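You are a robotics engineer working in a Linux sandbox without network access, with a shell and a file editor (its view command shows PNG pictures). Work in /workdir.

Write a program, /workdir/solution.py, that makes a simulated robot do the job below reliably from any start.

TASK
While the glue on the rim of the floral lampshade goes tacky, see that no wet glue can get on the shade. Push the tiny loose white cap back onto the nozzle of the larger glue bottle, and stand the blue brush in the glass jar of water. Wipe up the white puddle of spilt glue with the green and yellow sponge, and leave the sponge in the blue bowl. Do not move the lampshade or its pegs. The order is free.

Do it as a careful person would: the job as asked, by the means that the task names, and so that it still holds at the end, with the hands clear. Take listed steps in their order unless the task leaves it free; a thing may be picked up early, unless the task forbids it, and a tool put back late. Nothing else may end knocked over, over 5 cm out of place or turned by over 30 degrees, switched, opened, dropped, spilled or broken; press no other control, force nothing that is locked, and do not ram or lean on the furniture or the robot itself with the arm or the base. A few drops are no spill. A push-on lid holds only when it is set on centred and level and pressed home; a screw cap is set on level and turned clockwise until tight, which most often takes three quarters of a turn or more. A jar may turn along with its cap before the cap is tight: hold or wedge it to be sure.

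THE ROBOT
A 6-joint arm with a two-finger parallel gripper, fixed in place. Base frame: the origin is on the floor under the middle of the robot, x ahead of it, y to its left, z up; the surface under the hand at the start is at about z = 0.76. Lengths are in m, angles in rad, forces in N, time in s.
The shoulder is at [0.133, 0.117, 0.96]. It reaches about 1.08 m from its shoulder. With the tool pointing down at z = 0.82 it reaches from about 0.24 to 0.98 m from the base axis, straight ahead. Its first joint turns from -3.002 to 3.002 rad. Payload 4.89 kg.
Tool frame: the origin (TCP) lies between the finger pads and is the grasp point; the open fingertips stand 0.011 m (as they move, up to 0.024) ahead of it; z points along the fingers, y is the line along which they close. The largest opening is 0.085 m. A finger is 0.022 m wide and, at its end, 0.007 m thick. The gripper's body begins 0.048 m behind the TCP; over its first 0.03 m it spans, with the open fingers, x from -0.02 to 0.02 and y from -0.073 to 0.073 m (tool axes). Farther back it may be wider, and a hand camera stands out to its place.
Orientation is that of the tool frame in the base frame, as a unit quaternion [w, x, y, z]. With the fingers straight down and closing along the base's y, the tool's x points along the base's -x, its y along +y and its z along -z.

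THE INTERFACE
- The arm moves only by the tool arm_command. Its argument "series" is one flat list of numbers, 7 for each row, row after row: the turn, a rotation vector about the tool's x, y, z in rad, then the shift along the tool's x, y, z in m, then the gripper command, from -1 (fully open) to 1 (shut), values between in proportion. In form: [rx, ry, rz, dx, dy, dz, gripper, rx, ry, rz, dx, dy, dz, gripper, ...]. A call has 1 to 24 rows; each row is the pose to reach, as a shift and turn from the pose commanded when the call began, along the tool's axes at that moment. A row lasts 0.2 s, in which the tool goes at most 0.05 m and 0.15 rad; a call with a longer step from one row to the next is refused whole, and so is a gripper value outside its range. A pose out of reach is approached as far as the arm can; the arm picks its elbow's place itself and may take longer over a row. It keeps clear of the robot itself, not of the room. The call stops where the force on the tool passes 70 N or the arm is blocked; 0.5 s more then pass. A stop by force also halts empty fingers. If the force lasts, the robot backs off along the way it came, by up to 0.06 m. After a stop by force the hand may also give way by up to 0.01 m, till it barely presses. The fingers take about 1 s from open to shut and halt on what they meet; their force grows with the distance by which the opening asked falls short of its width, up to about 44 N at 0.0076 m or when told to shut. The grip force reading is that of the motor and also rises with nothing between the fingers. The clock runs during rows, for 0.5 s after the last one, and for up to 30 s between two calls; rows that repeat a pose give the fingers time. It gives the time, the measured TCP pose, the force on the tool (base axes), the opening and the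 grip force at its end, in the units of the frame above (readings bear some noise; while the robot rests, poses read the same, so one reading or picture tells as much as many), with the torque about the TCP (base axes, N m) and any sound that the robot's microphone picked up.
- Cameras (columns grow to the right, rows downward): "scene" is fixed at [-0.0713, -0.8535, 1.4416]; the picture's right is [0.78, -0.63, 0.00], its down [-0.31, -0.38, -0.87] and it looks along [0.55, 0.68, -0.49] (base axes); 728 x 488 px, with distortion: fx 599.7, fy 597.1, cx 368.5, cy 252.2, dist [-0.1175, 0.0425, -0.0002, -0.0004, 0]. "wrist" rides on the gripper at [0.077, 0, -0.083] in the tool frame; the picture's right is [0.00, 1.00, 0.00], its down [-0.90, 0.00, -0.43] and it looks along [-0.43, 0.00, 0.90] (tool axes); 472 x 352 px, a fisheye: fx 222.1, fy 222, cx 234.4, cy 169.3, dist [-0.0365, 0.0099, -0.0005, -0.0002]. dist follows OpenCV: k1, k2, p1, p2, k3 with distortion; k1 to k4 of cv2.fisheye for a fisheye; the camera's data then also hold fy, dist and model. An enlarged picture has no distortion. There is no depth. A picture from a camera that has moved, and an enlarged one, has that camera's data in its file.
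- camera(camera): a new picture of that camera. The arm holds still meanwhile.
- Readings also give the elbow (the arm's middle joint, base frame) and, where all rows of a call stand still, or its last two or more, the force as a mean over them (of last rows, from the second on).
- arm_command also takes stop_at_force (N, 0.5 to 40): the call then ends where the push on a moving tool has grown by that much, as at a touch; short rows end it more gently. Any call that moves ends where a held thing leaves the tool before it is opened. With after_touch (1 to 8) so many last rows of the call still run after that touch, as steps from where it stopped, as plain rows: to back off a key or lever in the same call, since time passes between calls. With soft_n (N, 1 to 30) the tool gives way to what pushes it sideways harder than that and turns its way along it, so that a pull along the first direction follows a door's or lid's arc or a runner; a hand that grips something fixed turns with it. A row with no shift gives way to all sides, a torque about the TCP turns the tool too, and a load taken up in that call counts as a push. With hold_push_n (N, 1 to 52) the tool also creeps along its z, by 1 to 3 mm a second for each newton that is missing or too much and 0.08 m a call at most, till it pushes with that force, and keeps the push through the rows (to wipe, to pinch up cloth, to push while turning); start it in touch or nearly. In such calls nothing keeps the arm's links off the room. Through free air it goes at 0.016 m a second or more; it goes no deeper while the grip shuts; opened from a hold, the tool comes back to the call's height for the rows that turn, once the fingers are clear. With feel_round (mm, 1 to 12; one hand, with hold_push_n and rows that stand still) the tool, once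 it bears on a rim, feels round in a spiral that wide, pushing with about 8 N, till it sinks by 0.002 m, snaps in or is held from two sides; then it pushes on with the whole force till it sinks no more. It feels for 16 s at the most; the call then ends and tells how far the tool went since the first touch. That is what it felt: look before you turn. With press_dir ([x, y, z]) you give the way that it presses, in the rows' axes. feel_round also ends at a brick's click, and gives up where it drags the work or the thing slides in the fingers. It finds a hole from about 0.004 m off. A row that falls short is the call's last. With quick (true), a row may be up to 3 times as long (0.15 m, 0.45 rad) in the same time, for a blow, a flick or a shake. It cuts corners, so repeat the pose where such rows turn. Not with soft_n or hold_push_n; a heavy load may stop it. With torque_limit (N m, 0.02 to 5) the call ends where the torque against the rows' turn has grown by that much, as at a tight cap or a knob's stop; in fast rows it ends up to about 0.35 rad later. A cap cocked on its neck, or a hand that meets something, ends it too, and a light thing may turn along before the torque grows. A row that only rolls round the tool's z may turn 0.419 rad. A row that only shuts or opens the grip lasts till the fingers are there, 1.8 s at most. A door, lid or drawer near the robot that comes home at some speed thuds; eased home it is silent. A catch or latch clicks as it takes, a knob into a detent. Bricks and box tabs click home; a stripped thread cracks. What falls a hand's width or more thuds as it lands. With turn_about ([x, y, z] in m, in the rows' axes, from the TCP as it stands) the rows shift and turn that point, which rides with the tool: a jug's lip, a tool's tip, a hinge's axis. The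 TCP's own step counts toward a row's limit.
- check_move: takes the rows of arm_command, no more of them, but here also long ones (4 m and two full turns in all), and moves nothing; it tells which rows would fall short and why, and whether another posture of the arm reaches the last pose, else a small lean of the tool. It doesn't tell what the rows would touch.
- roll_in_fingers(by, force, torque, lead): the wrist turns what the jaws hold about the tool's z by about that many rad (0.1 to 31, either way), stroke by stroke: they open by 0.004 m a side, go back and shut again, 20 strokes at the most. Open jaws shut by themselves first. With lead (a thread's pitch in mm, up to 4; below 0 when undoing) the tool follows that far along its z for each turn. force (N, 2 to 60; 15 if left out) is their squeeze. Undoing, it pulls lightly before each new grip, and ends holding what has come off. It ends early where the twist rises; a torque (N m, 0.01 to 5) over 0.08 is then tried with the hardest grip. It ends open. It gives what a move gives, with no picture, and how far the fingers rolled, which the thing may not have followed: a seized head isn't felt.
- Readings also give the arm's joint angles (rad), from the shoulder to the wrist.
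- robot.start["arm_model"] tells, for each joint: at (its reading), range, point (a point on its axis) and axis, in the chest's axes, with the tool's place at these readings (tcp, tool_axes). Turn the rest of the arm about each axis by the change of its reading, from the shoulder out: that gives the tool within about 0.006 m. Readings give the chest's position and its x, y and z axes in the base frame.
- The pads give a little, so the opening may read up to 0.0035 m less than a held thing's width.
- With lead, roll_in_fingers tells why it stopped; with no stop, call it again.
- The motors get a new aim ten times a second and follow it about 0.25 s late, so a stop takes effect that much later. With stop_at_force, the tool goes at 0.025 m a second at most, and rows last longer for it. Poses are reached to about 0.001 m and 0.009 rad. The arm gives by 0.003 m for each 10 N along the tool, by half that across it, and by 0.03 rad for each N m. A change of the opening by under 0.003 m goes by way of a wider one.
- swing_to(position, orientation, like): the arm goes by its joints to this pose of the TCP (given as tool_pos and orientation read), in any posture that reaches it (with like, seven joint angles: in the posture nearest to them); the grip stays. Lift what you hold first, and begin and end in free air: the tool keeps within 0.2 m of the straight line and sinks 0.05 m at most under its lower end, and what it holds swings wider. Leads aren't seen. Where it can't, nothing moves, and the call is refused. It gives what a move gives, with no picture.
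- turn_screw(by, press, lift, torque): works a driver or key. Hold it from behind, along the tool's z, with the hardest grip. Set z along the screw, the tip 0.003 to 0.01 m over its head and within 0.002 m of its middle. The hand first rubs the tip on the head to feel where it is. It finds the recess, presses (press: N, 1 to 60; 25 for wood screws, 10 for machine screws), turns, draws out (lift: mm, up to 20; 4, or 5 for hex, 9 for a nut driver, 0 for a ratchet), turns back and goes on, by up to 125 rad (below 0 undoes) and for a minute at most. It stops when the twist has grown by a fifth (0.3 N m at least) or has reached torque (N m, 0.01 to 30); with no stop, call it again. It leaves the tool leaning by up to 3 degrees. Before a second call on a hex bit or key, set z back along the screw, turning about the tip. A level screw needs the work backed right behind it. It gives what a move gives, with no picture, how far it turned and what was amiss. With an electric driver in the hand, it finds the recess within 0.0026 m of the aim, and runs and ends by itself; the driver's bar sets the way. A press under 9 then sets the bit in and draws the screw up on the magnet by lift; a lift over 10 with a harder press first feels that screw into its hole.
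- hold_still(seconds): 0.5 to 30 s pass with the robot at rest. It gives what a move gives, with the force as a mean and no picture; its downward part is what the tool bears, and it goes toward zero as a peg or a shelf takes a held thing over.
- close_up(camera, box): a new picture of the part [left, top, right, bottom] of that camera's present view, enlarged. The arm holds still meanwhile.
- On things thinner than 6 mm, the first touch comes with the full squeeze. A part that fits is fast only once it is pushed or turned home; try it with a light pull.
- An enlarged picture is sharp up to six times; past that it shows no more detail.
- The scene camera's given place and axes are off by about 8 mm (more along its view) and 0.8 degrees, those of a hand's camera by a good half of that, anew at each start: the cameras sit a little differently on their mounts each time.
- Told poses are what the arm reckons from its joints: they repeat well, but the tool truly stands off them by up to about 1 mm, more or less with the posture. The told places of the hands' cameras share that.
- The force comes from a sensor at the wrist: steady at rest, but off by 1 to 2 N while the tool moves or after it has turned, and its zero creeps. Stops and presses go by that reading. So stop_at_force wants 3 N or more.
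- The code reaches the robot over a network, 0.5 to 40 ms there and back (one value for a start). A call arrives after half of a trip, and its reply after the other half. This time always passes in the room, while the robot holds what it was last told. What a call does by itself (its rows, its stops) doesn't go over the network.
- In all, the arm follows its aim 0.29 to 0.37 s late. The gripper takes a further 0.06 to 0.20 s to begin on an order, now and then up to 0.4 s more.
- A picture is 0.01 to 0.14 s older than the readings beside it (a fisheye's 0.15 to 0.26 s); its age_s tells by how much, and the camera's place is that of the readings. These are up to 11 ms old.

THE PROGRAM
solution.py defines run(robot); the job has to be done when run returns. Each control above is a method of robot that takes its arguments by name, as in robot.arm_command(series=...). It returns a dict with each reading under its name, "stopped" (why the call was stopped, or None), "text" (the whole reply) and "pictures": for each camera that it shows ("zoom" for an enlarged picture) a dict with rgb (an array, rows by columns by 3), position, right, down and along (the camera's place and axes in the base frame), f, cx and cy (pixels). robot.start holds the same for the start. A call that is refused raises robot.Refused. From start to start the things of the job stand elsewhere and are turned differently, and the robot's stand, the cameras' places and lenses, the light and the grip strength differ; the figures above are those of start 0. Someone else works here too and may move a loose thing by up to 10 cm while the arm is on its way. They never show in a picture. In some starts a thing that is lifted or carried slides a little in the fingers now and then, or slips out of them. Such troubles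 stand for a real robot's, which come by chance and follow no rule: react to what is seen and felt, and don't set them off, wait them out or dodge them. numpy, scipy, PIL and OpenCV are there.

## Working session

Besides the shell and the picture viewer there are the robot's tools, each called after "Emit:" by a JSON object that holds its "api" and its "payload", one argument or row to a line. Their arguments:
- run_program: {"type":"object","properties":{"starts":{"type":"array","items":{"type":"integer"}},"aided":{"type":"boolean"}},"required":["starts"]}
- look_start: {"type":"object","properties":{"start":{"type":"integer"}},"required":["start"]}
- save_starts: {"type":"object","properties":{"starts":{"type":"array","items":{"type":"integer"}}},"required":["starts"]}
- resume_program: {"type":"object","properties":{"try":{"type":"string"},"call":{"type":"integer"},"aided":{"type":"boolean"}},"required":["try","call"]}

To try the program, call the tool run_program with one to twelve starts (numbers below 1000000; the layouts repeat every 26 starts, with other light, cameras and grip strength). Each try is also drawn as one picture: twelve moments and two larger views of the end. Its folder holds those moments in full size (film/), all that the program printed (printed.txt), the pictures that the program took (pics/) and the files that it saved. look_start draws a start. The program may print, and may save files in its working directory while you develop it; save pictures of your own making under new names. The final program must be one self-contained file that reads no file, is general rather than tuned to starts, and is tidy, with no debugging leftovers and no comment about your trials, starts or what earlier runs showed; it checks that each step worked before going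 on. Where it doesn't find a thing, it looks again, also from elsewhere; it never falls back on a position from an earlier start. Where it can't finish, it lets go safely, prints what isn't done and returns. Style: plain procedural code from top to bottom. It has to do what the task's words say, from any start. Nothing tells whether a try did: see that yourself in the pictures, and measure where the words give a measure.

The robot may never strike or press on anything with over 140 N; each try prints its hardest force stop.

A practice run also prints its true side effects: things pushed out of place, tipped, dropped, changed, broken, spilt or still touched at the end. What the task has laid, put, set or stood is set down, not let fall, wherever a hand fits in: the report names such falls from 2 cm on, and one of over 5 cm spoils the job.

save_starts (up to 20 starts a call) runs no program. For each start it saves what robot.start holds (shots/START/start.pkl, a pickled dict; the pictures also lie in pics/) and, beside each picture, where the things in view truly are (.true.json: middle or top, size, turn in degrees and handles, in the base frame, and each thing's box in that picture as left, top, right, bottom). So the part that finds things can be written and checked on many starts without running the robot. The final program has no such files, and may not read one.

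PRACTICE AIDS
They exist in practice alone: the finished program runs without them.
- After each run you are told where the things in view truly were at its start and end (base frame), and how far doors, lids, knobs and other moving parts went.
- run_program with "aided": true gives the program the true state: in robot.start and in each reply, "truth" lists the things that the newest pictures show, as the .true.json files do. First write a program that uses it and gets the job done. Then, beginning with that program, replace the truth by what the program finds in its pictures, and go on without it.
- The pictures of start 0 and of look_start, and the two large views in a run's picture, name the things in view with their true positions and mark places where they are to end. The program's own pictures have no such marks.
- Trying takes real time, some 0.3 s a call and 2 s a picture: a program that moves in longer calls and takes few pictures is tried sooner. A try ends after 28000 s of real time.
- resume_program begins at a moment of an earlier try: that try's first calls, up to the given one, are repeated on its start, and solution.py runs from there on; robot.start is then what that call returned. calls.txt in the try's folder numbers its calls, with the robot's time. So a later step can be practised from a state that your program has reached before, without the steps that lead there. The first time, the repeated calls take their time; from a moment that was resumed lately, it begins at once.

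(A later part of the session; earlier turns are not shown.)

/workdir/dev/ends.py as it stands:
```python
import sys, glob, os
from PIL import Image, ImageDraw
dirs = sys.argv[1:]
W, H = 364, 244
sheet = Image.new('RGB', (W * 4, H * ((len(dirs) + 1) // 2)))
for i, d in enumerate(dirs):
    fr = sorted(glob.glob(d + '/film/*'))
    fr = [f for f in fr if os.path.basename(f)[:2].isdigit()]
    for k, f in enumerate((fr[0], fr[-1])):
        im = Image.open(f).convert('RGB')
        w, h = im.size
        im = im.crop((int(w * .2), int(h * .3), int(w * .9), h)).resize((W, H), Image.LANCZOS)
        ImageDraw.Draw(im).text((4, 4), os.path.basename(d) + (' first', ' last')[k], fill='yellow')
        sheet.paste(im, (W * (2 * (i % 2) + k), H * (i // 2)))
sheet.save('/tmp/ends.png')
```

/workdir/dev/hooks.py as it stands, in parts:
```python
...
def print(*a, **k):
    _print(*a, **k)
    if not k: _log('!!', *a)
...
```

View /tmp/ends.png

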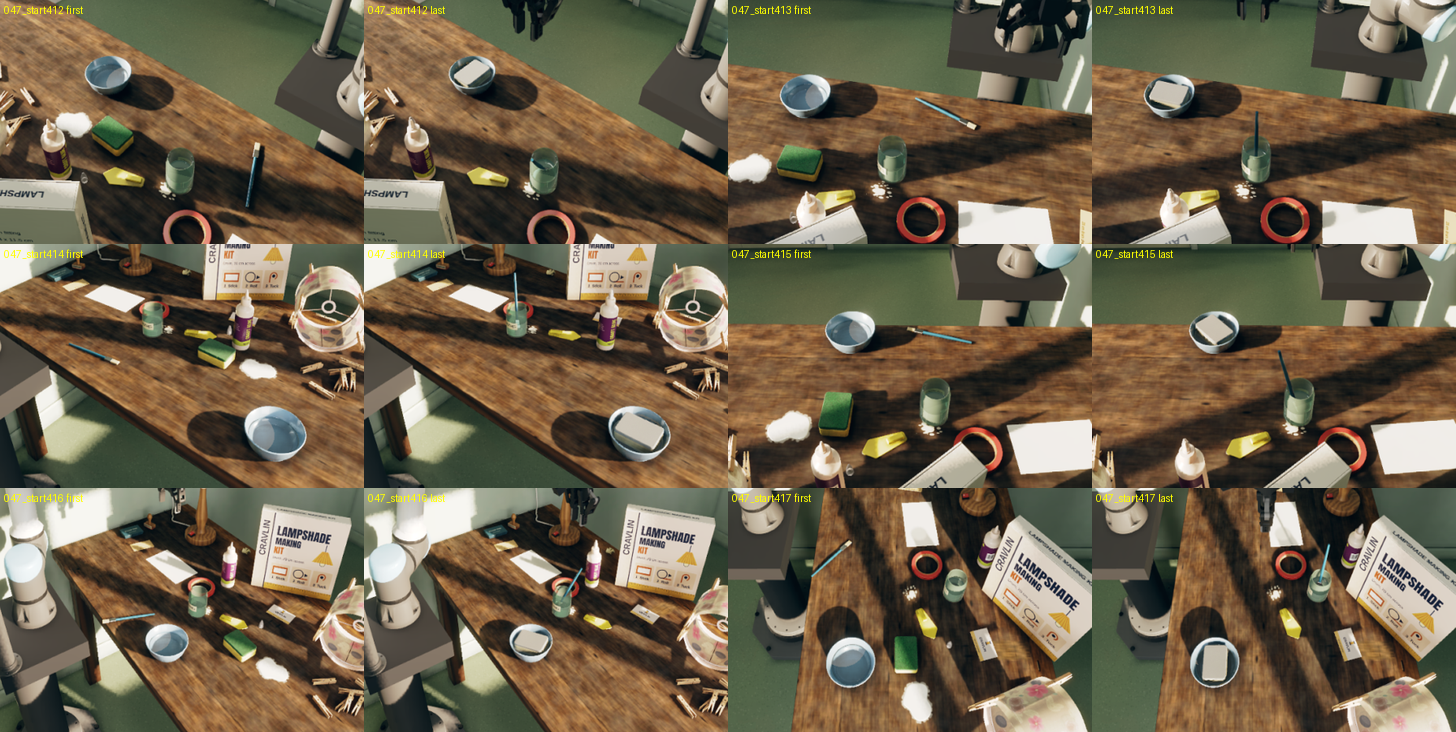

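View /tmp/a.png

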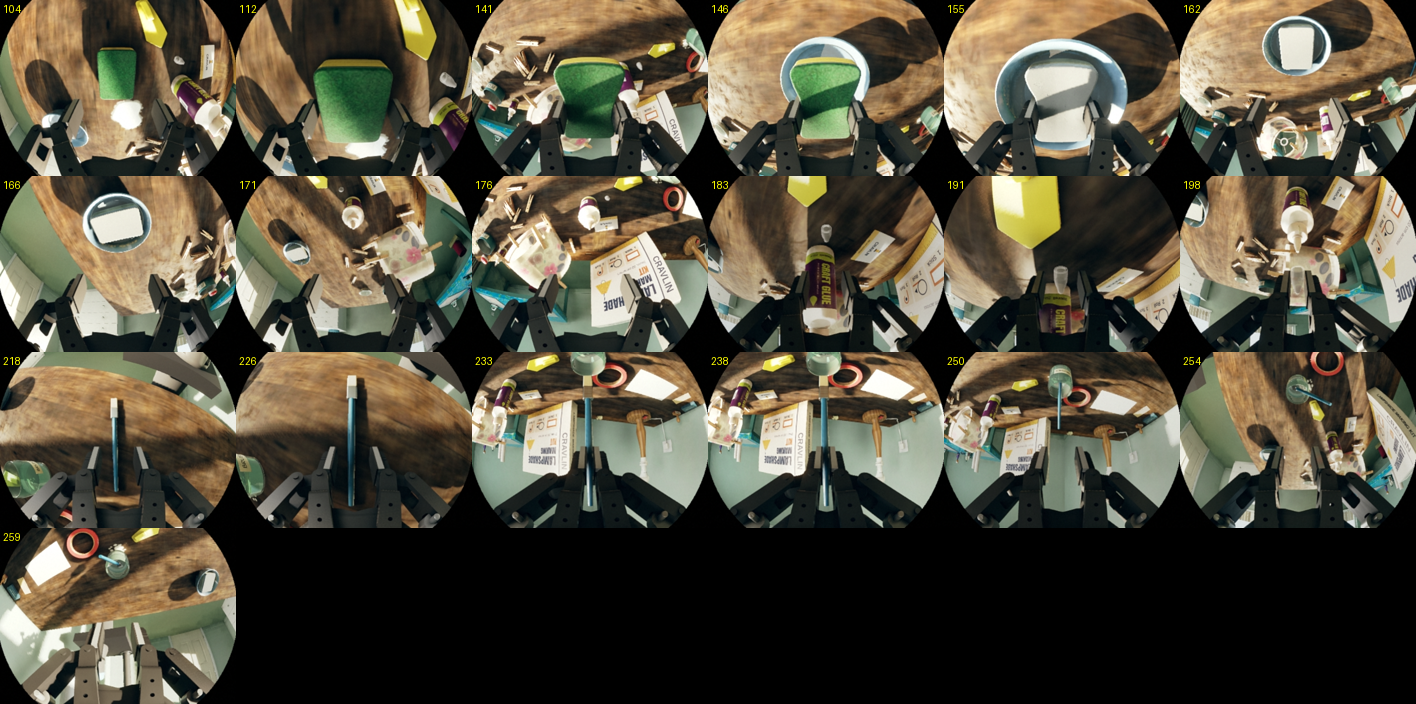

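Emit:
{"api": "run_program", "payload": {
  "starts": [418,419,420,421,422,423]
}}

```text
start 418: the program ran to its end; ended at 347 s after 243 calls; force stops 0; side effects: none; picture: runs/048_start418/film.png
truly, at the start (base frame, m): glue nozzle middle [0.773, -0.401, 0.919], turned -167.0 degrees; glue brush middle [0.44, -0.155, 0.764], turned 5.0 degrees; brush jar middle [0.587, -0.31, 0.805], turned 124.0 degrees; sponge middle [0.62, -0.53, 0.776]; water bowl middle [0.436, -0.693, 0.783], turned 19.0 degrees
truly, at the end (base frame, m): glue nozzle middle [0.773, -0.401, 0.919], turned -167.0 degrees; glue brush middle [0.573, -0.296, 0.846], turned -45.0 degrees; brush jar middle [0.587, -0.31, 0.805], turned 124.0 degrees; sponge middle [0.437, -0.695, 0.79]; water bowl middle [0.436, -0.693, 0.783], turned 19.0 degrees; nozzle cap middle [0.773, -0.401, 0.934], turned -100.0 degrees; large glue bottle middle [0.773, -0.401, 0.834], turned -167.0 degrees; tucking tool middle [0.686, -0.432, 0.765], turned -65.0 degrees; double-sided tape roll middle [0.7, -0.23, 0.766], turned -90.0 degrees
truly, parts that move: peg lever turns from 0 (shut) to 15 (open) degrees: 7.3 at the start, 7.3 to 7.3 on the way, 7.3 at the end; peg lever turns from 0 (shut) to 15 (open) degrees: 7.3 at the start, 7.3 to 7.3 on the way, 7.3 at the end; peg lever turns from 0 (shut) to 15 (open) degrees: 7.3 at the start, 7.3 to 7.3 on the way, 7.3 at the end; peg lever turns from 0 (shut) to 15 (open) degrees: 7.3 at the start, 7.3 to 7.3 on the way, 7.3 at the end; kit box lid turns from 0 (shut) to 170 (open) degrees: 0 at the start, 0 to 0 on the way, 0 at the end; peg lever turns from 0 (shut) to 15 (open) degrees: 7.3 at the start, 7.3 to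 7.3 on the way, 7.3 at the end; lamp switch turns from -11 (shut) to 11 (open) degrees: -11 at the start, -11 to -11 on the way, -11 at the end; peg lever turns from 0 (shut) to 15 (open) degrees: -0 at the start, -0 to -0 on the way, -0 at the end
All done.

start 419: the program ran to its end; ended at 327 s after 240 calls; force stops 0; side effects: none; picture: runs/048_start419/film.png
truly, at the start (base frame, m): glue nozzle middle [0.789, -0.344, 0.919], turned 1.0 degrees; glue brush middle [0.307, -0.224, 0.764], turned -83.0 degrees; brush jar middle [0.536, -0.279, 0.805], turned 155.0 degrees; sponge middle [0.57, -0.48, 0.776]; water bowl middle [0.39, -0.634, 0.783], turned 125.0 degrees
truly, at the end (base frame, m): glue nozzle middle [0.789, -0.343, 0.919], turned 1.0 degrees; glue brush middle [0.517, -0.288, 0.846], turned 31.0 degrees; brush jar middle [0.536, -0.279, 0.805], turned 154.0 degrees; sponge middle [0.392, -0.636, 0.79]; water bowl middle [0.39, -0.634, 0.783], turned 125.0 degrees; nozzle cap middle [0.789, -0.343, 0.934], turned -43.0 degrees; tucking tool middle [0.636, -0.381, 0.765], turned -65.0 degrees; large glue bottle middle [0.789, -0.343, 0.834], turned 1.0 degrees; double-sided tape roll middle [0.65, -0.18, 0.766], turned -90.0 degrees; clothes peg middle [0.757, -0.639, 0.91], turned 17.0 degrees; kit box lid middle [0.922, -0.389, 0.914], turned to 0.0 degrees (shut 0.0, open 170.0)
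truly, parts that move: kit box lid turns from 0 (shut) to 170 (open) degrees: 0 at the start, 0 to 0 on the way, 0 at the end; peg lever turns from 0 (shut) to 15 (open) degrees: 7.3 at the start, 7.3 to 7.3 on the way, 7.3 at the end; peg lever turns from 0 (shut) to 15 (open) degrees: 7.3 at the start, 7.3 to 7.3 on the way, 7.3 at the end; peg lever turns from 0 (shut) to 15 (open) degrees: 7.3 at the start, 7.3 to 7.3 on the way, 7.3 at the end; peg lever turns from 0 (shut) to 15 (open) degrees: 7.3 at the start, 7.3 to 7.3 on the way, 7.3 at the end; peg lever turns from 0 (shut) to 15 (open) degrees: -0 at the start, -0 to -0 on the way, -0 at the end; lamp switch turns from -11 (shut) to 11 (open) degrees: -11 at the start, -11 to -11 on the way, -11 at the end; peg lever turns from 0 (shut) to 15 (open) degrees: 7.3 at the start, 7.3 to 7.3 on the way, 7.3 at the end
All done.

start 420: the program ran to its end; ended at 320 s after 241 calls; force stops 0; side effects: none; picture: runs/048_start420/film.png
truly, at the start (base frame, m): glue nozzle middle [0.747, -0.562, 0.919], turned 96.0 degrees; glue brush middle [0.487, -0.179, 0.764], turned 105.0 degrees; brush jar middle [0.535, -0.331, 0.805], turned 70.0 degrees; sponge middle [0.57, -0.53, 0.776]; water bowl middle [0.45, -0.837, 0.783], turned -20.0 degrees; light bulb middle [0.865, 0.05, 1.087], turned -90.0 degrees; shade ring middle [0.865, 0.05, 1.03], turned -90.0 degrees; lining panel middle [0.635, -0.05, 0.76], turned -86.0 degrees; swing tag middle [0.61, 0.14, 0.76], turned -10.0 degrees; lamp switch middle [0.815, 0.05, 0.796], turned to -11.0 degrees (shut -11.0, open 11.0); ink pad lid middle [0.62, 0.246, 0.775], turned to -0.0 degrees (shut 0.0, open 115.0); ink pad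 middle [0.62, 0.25, 0.767], turned -5.0 degrees; wooden lamp base middle [0.865, 0.05, 0.909], turned -90.0 degrees; rubber stamp middle [0.72, 0.25, 0.792], turned -75.0 degrees
truly, at the end (base frame, m): glue nozzle middle [0.748, -0.562, 0.919], turned 96.0 degrees; glue brush middle [0.553, -0.323, 0.846], turned -152.0 degrees; brush jar middle [0.535, -0.331, 0.805], turned 70.0 degrees; sponge middle [0.452, -0.839, 0.791]; water bowl middle [0.45, -0.837, 0.783], turned -20.0 degrees; nozzle cap middle [0.748, -0.562, 0.934], turned -90.0 degrees; tucking tool middle [0.636, -0.431, 0.765], turned -65.0 degrees; double-sided tape roll middle [0.65, -0.23, 0.766], turned -90.0 degrees
truly, parts that move: lamp switch turns from -11 (shut) to 11 (open) degrees: -11 at the start, -11 to -11 on the way, -11 at the end; ink pad lid turns from 0 (shut) to 115 (open) degrees: -0 at the start, -0 to -0 on the way, -0 at the end; peg lever turns from 0 (shut) to 15 (open) degrees: 7.3 at the start, 7.3 to 7.3 on the way, 7.3 at the end; peg lever turns from 0 (shut) to 15 (open) degrees: 7.3 at the start, 7.3 to 7.3 on the way, 7.3 at the end; peg lever turns from 0 (shut) to 15 (open) degrees: 7.3 at the start, 7.3 to 7.3 on the way, 7.3 at the end; peg lever turns from 0 (shut) to 15 (open) degrees: 7.3 at the start, 7.3 to 7.3 on the way, 7.3 at the end; kit box lid turns from 0 (shut) to 170 (open) degrees: 0 at the start, 0 to 0 on the way, 0 at the end; peg lever turns from 0 (shut) to 15 (open) degrees: 7.3 at the start, 7.3 to 7.3 on the way, 7.3 at the end
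All done.

start 421: the program ran to its end; ended at 327 s after 230 calls; force stops 0; side effects: none; picture: runs/048_start421/film.png
truly, at the start (base frame, m): glue nozzle middle [0.888, -0.113, 0.919], turned -172.0 degrees; glue brush middle [0.408, -0.289, 0.764], turned -71.0 degrees; brush jar middle [0.589, -0.207, 0.805], turned -39.0 degrees; sponge middle [0.62, -0.43, 0.776]; water bowl middle [0.487, -0.593, 0.783], turned 58.0 degrees
truly, at the end (base frame, m): glue nozzle middle [0.888, -0.113, 0.919], turned -172.0 degrees; glue brush middle [0.595, -0.23, 0.853], turned 105.0 degrees; brush jar middle [0.589, -0.207, 0.805], turned -39.0 degrees; sponge middle [0.486, -0.595, 0.79]; water bowl middle [0.487, -0.593, 0.783], turned 58.0 degrees; tucking tool middle [0.686, -0.332, 0.765], turned -65.0 degrees; clothes peg middle [0.807, -0.589, 0.91], turned 17.0 degrees
truly, parts that move: peg lever turns from 0 (shut) to 15 (open) degrees: 7.3 at the start, 7.3 to 7.3 on the way, 7.3 at the end; peg lever turns from 0 (shut) to 15 (open) degrees: 7.3 at the start, 7.3 to 7.3 on the way, 7.3 at the end; peg lever turns from 0 (shut) to 15 (open) degrees: -0 at the start, -0 to -0 on the way, -0 at the end; peg lever turns from 0 (shut) to 15 (open) degrees: -0 at the start, -0 to -0 on the way, -0 at the end; peg lever turns from 0 (shut) to 15 (open) degrees: 7.3 at the start, 7.3 to 7.3 on the way, 7.3 at the end; kit box lid turns from 0 (shut) to 170 (open) degrees: 0 at the start, 0 to 0 on the way, 0 at the end; peg lever turns from 0 (shut) to 15 (open) degrees: 7.3 at the start, 7.3 to 7.3 on the way, 7.3 at the end; lamp switch turns from -11 (shut) to 11 (open) degrees: -11 at the start, -11 to -11 on the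 way, -11 at the end
All done.

start 422: the program ran to its end; ended at 498 s after 356 calls; force stops 0; side effects: none; picture: runs/048_start422/film.png
truly, at the start (base frame, m): glue nozzle middle [0.817, -0.227, 0.919], turned 90.0 degrees; glue brush middle [0.359, -0.258, 0.764], turned 82.0 degrees; brush jar middle [0.492, -0.26, 0.805], turned -99.0 degrees; sponge middle [0.52, -0.53, 0.776]; water bowl middle [0.357, -0.536, 0.783], turned 115.0 degrees
truly, at the end (base frame, m): glue nozzle middle [0.817, -0.227, 0.919], turned 90.0 degrees; glue brush middle [0.499, -0.237, 0.854], turned -105.0 degrees; brush jar middle [0.492, -0.26, 0.805], turned -99.0 degrees; sponge middle [0.357, -0.538, 0.79]; water bowl middle [0.357, -0.536, 0.783], turned 115.0 degrees; nozzle cap middle [0.817, -0.227, 0.934], turned 180.0 degrees; tucking tool middle [0.586, -0.431, 0.765], turned -65.0 degrees; double-sided tape roll middle [0.6, -0.23, 0.766], turned -90.0 degrees; kit box lid middle [0.872, -0.439, 0.914], turned to 0.0 degrees (shut 0.0, open 170.0); lampshade kit box middle [0.887, -0.42, 0.914], turned -52.0 degrees; large glue bottle middle [0.817, -0.227, 0.834], turned 90.0 degrees
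truly, parts that move: kit box lid turns from 0 (shut) to 170 (open) degrees: 0 at the start, 0 to 0 on the way, 0 at the end; lamp switch turns from -11 (shut) to 11 (open) degrees: -11 at the start, -11 to -11 on the way, -11 at the end; peg lever turns from 0 (shut) to 15 (open) degrees: 7.3 at the start, -0 to 7.3 on the way, -0 at the end; peg lever turns from 0 (shut) to 15 (open) degrees: 7.3 at the start, 7.3 to 7.3 on the way, 7.3 at the end; peg lever turns from 0 (shut) to 15 (open) degrees: 7.3 at the start, 7.3 to 7.3 on the way, 7.3 at the end; peg lever turns from 0 (shut) to 15 (open) degrees: 7.3 at the start, 7.3 to 7.3 on the way, 7.3 at the end; peg lever turns from 0 (shut) to 15 (open) degrees: 7.3 at the start, 7.3 to 7.3 on the way, 7.3 at the end; peg lever turns from 0 (shut) to 15 (open) degrees: -0 at the start, -0 to -0 on the way, -0 at the end
Setback: a move ended early: the thing has left the fingers
Setback: there is no room for the hand
Setback: there is no room for the hand
All done.

start 423: the program ran to its end; ended at 307 s after 230 calls; force stops 0; side effects: none; picture: runs/048_start423/film.png
truly, at the start (base frame, m): glue nozzle middle [0.771, -0.368, 0.919], turned 69.0 degrees; glue brush middle [0.32, -0.294, 0.764], turned 34.0 degrees; brush jar middle [0.545, -0.22, 0.805], turned -94.0 degrees; sponge middle [0.57, -0.48, 0.776]; water bowl middle [0.375, -0.625, 0.783], turned 78.0 degrees; double-sided tape roll middle [0.65, -0.18, 0.766], turned -90.0 degrees; lining panel middle [0.635, 0.0, 0.76], turned -86.0 degrees; light bulb middle [0.865, 0.1, 1.087], turned -90.0 degrees; shade ring middle [0.865, 0.1, 1.03], turned -90.0 degrees; large glue bottle middle [0.771, -0.368,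 0.834], turned 69.0 degrees; tucking tool middle [0.636, -0.382, 0.765], turned -65.0 degrees; lamp switch middle [0.815, 0.1, 0.796], turned to -11.0 degrees (shut -11.0, open 11.0); kit box lid middle [0.922, -0.389, 0.914], turned to 0.0 degrees (shut 0.0, open 170.0); wooden lamp base middle [0.865, 0.1, 0.909], turned -90.0 degrees; nozzle cap middle [0.7, -0.45, 0.774], turned -90.0 degrees; lampshade kit box middle [0.937, -0.371, 0.914], turned -52.0 degrees
truly, at the end (base frame, m): glue nozzle middle [0.771, -0.368, 0.919], turned 70.0 degrees; glue brush middle [0.546, -0.219, 0.858], turned -143.0 degrees; brush jar middle [0.545, -0.22, 0.805], turned -94.0 degrees; sponge middle [0.375, -0.627, 0.79]; water bowl middle [0.375, -0.625, 0.783], turned 78.0 degrees; nozzle cap middle [0.771, -0.368, 0.934], turned -78.0 degrees; large glue bottle middle [0.771, -0.368, 0.834], turned 70.0 degrees; tucking tool middle [0.636, -0.382, 0.765], turned -65.0 degrees; double-sided tape roll middle [0.65, -0.18, 0.766], turned -90.0 degrees; clothes peg middle [0.757, -0.639, 0.91], turned 17.0 degrees; kit box lid middle [0.922, -0.389, 0.914], turned to 0.0 degrees (shut 0.0, open 170.0)
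truly, parts that move: lamp switch turns from -11 (shut) to 11 (open) degrees: -11 at the start, -11 to -11 on the way, -11 at the end; kit box lid turns from 0 (shut) to 170 (open) degrees: 0 at the start, 0 to 0 on the way, 0 at the end; peg lever turns from 0 (shut) to 15 (open) degrees: 7.3 at the start, 7.3 to 7.3 on the way, 7.3 at the end; peg lever turns from 0 (shut) to 15 (open) degrees: 7.3 at the start, 7.3 to 7.3 on the way, 7.3 at the end; peg lever turns from 0 (shut) to 15 (open) degrees: 7.3 at the start, 7.3 to 7.3 on the way, 7.3 at the end; peg lever turns from 0 (shut) to 15 (open) degrees: 7.3 at the start, 7.3 to 7.3 on the way, 7.3 at the end; peg lever turns from 0 (shut) to 15 (open) degrees: -0 at the start, -0 to -0 on the way, -0 at the end; peg lever turns from 0 (shut) to 15 (open) degrees: 7.3 at the start, 7.3 to 7.3 on the way, 7.3 at the end
All done.
```

```bash
cd /workdir && python3 dev/ends.py runs/048_start4?? && python3 - <<'EOF'
import glob,os
from PIL import Image, ImageDraw
fs=sorted(glob.glob('/workdir/runs/048_start422/pics/*_wrist.png'))[29:]
s=Image.new('RGB',(236*6,176*((len(fs)+5)//6)))
for i,f in enumerate(fs):
    im=Image.open(f).convert('RGB').resize((236,176)); ImageDraw.Draw(im).text((3,3),os.path.basename(f)[:3],fill='yellow'); s.paste(im,(236*(i%6),176*(i//6)))
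s.save('/tmp/a.png')
EOF
```

```text
(no output)
```

View /workdir/runs/048_start422/film.png

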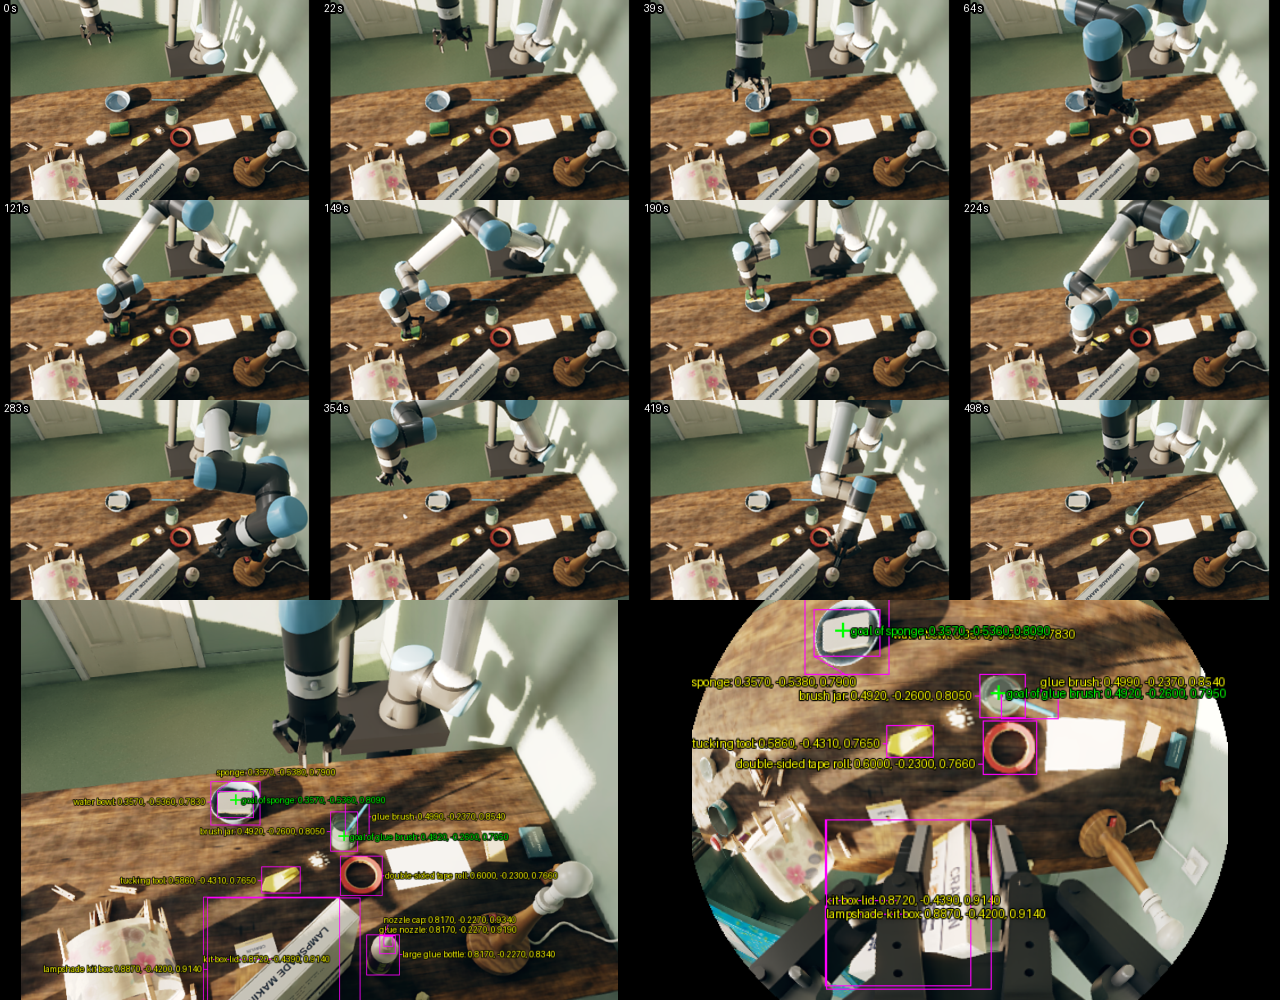

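View /tmp/a.png

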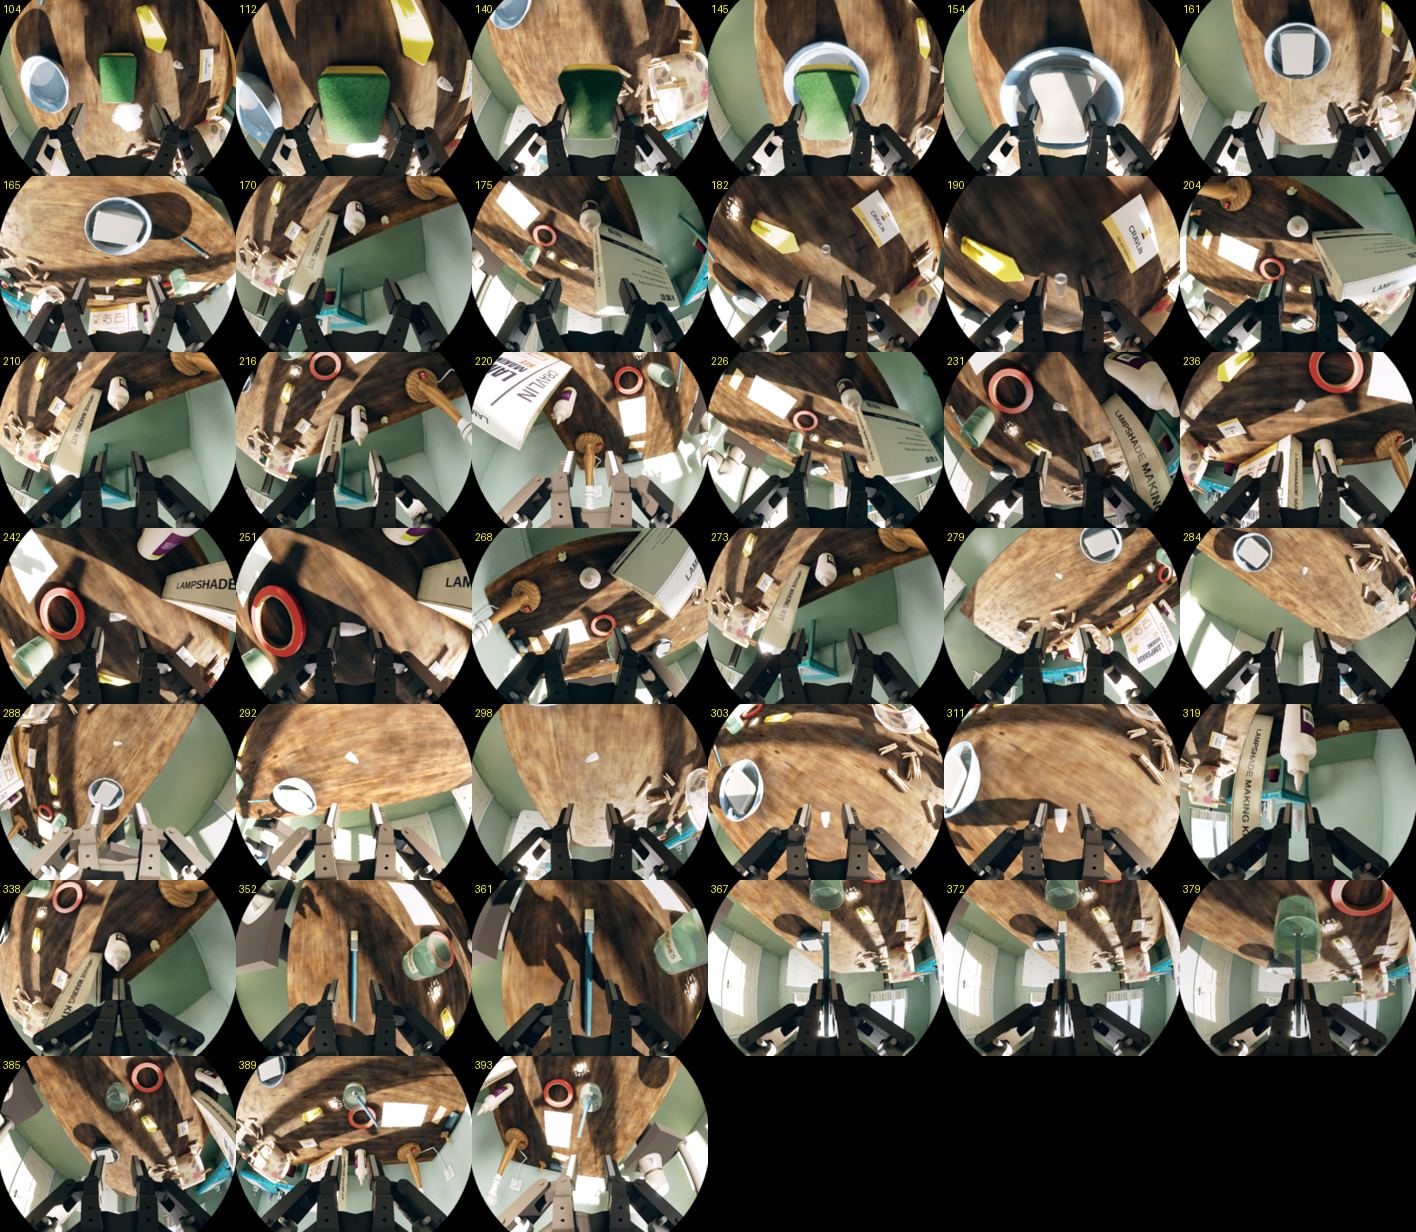

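View /tmp/ends.png

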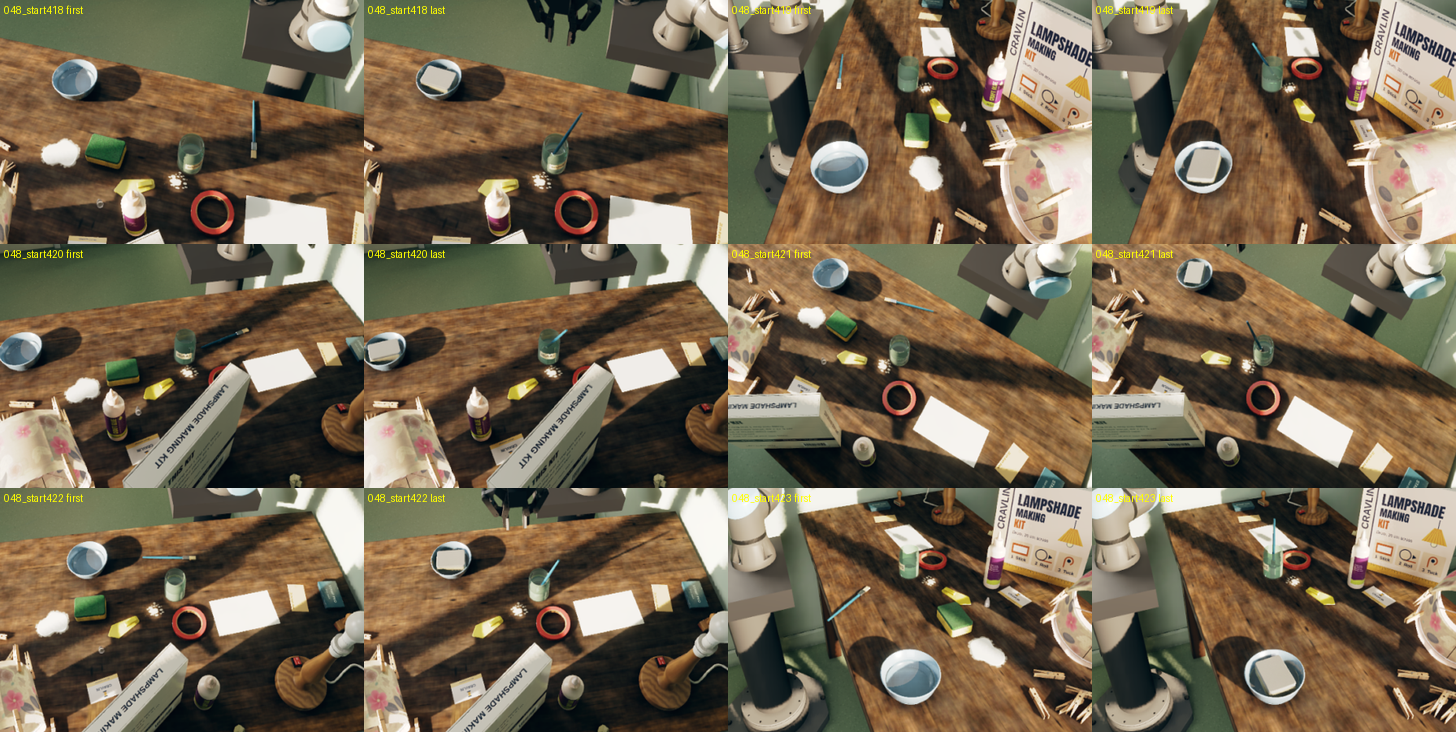

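```bash
cd /workdir && python3 - <<'EOF'
import glob,numpy as np
from PIL import Image, ImageDraw
def fr(d): f=sorted(glob.glob(f'/workdir/runs/{d}/film/[01]*')); return [Image.open(x).convert('RGB') for x in (f[0],f[-1])]
a,b=fr('048_start422'); w,h=a.size; print(w,h)
box=(0,int(h*.66),int(w*.34),h)
diff=Image.fromarray(np.clip(4*np.abs(np.array(a,int)-np.array(b,int)),0,255).astype(np.uint8))
s=Image.new('RGB',(1470,660))
for i,im in enumerate((a,b,diff)): s.paste(im.crop(box).resize((490,330),Image.LANCZOS),(490*i,0))
a,b=fr('048_start421'); w,h=a.size
cx,cy=w*(.2+.7*136/364),h*(.3+.7*205/244)
for i,im in enumerate((a,b)): s.paste(im.crop((int(cx-35),int(cy-35),int(cx+35),int(cy+35))).resize((330,330),Image.LANCZOS),(330*i,330))
for i,n in enumerate(('170','338')):
    im=Image.open(f'/workdir/runs/048_start422/pics/{n}_wrist.png').convert('RGB'); W,H=im.size
    s.paste(im.crop((0,int(H*.25),int(W*.36),int(H*.72))).resize((340,330),Image.LANCZOS),(700+350*i,330))
s.save('/tmp/a.png')
EOF
```

```text
640 400
```

View /tmp/a.png

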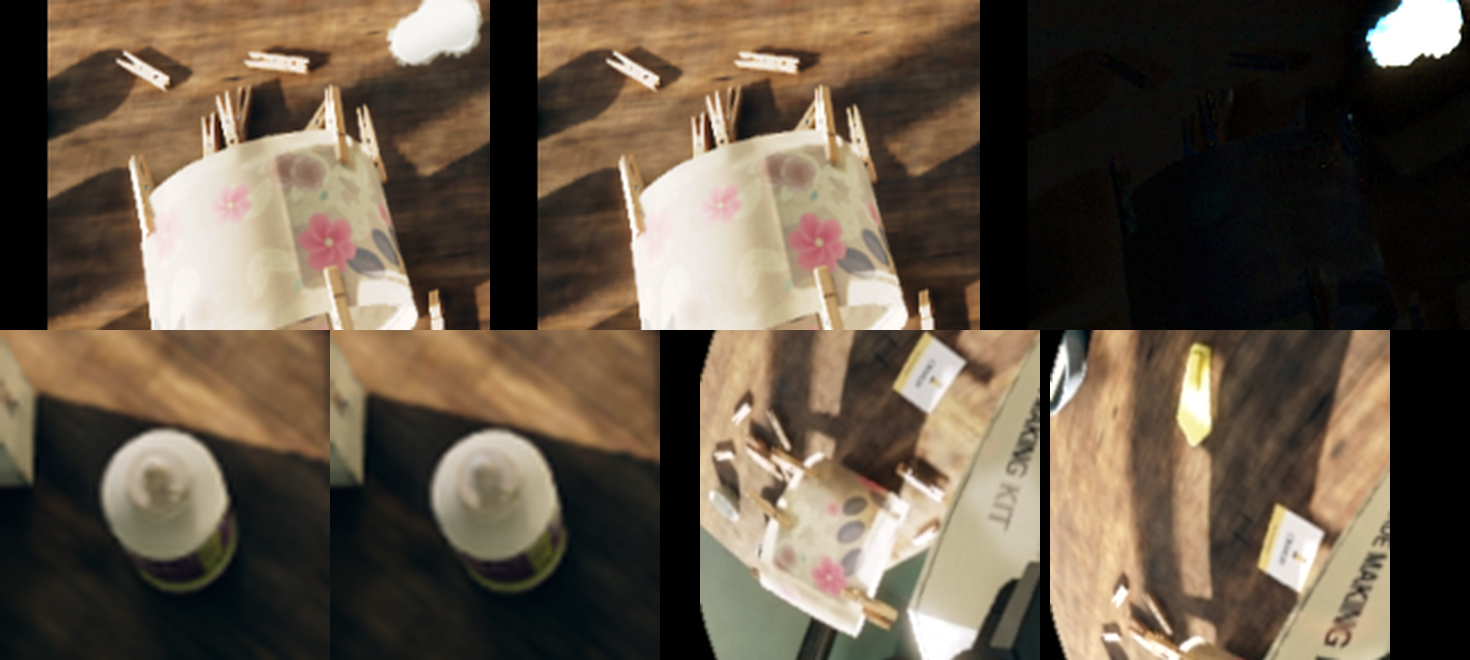

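```bash
cd /workdir && cmp solution.py dev/final_047.py && echo same && wc -l solution.py && ls runs | tail -15 && grep -n "open(\|pickle\|truth\|np.load\|imread\|imwrite" solution.py
```

```text
same
1355 solution.py
046_start409
046_start410
046_start411
047_start412
047_start413
047_start414
047_start415
047_start416
047_start417
048_start418
048_start419
048_start420
048_start421
048_start422
048_start423
```

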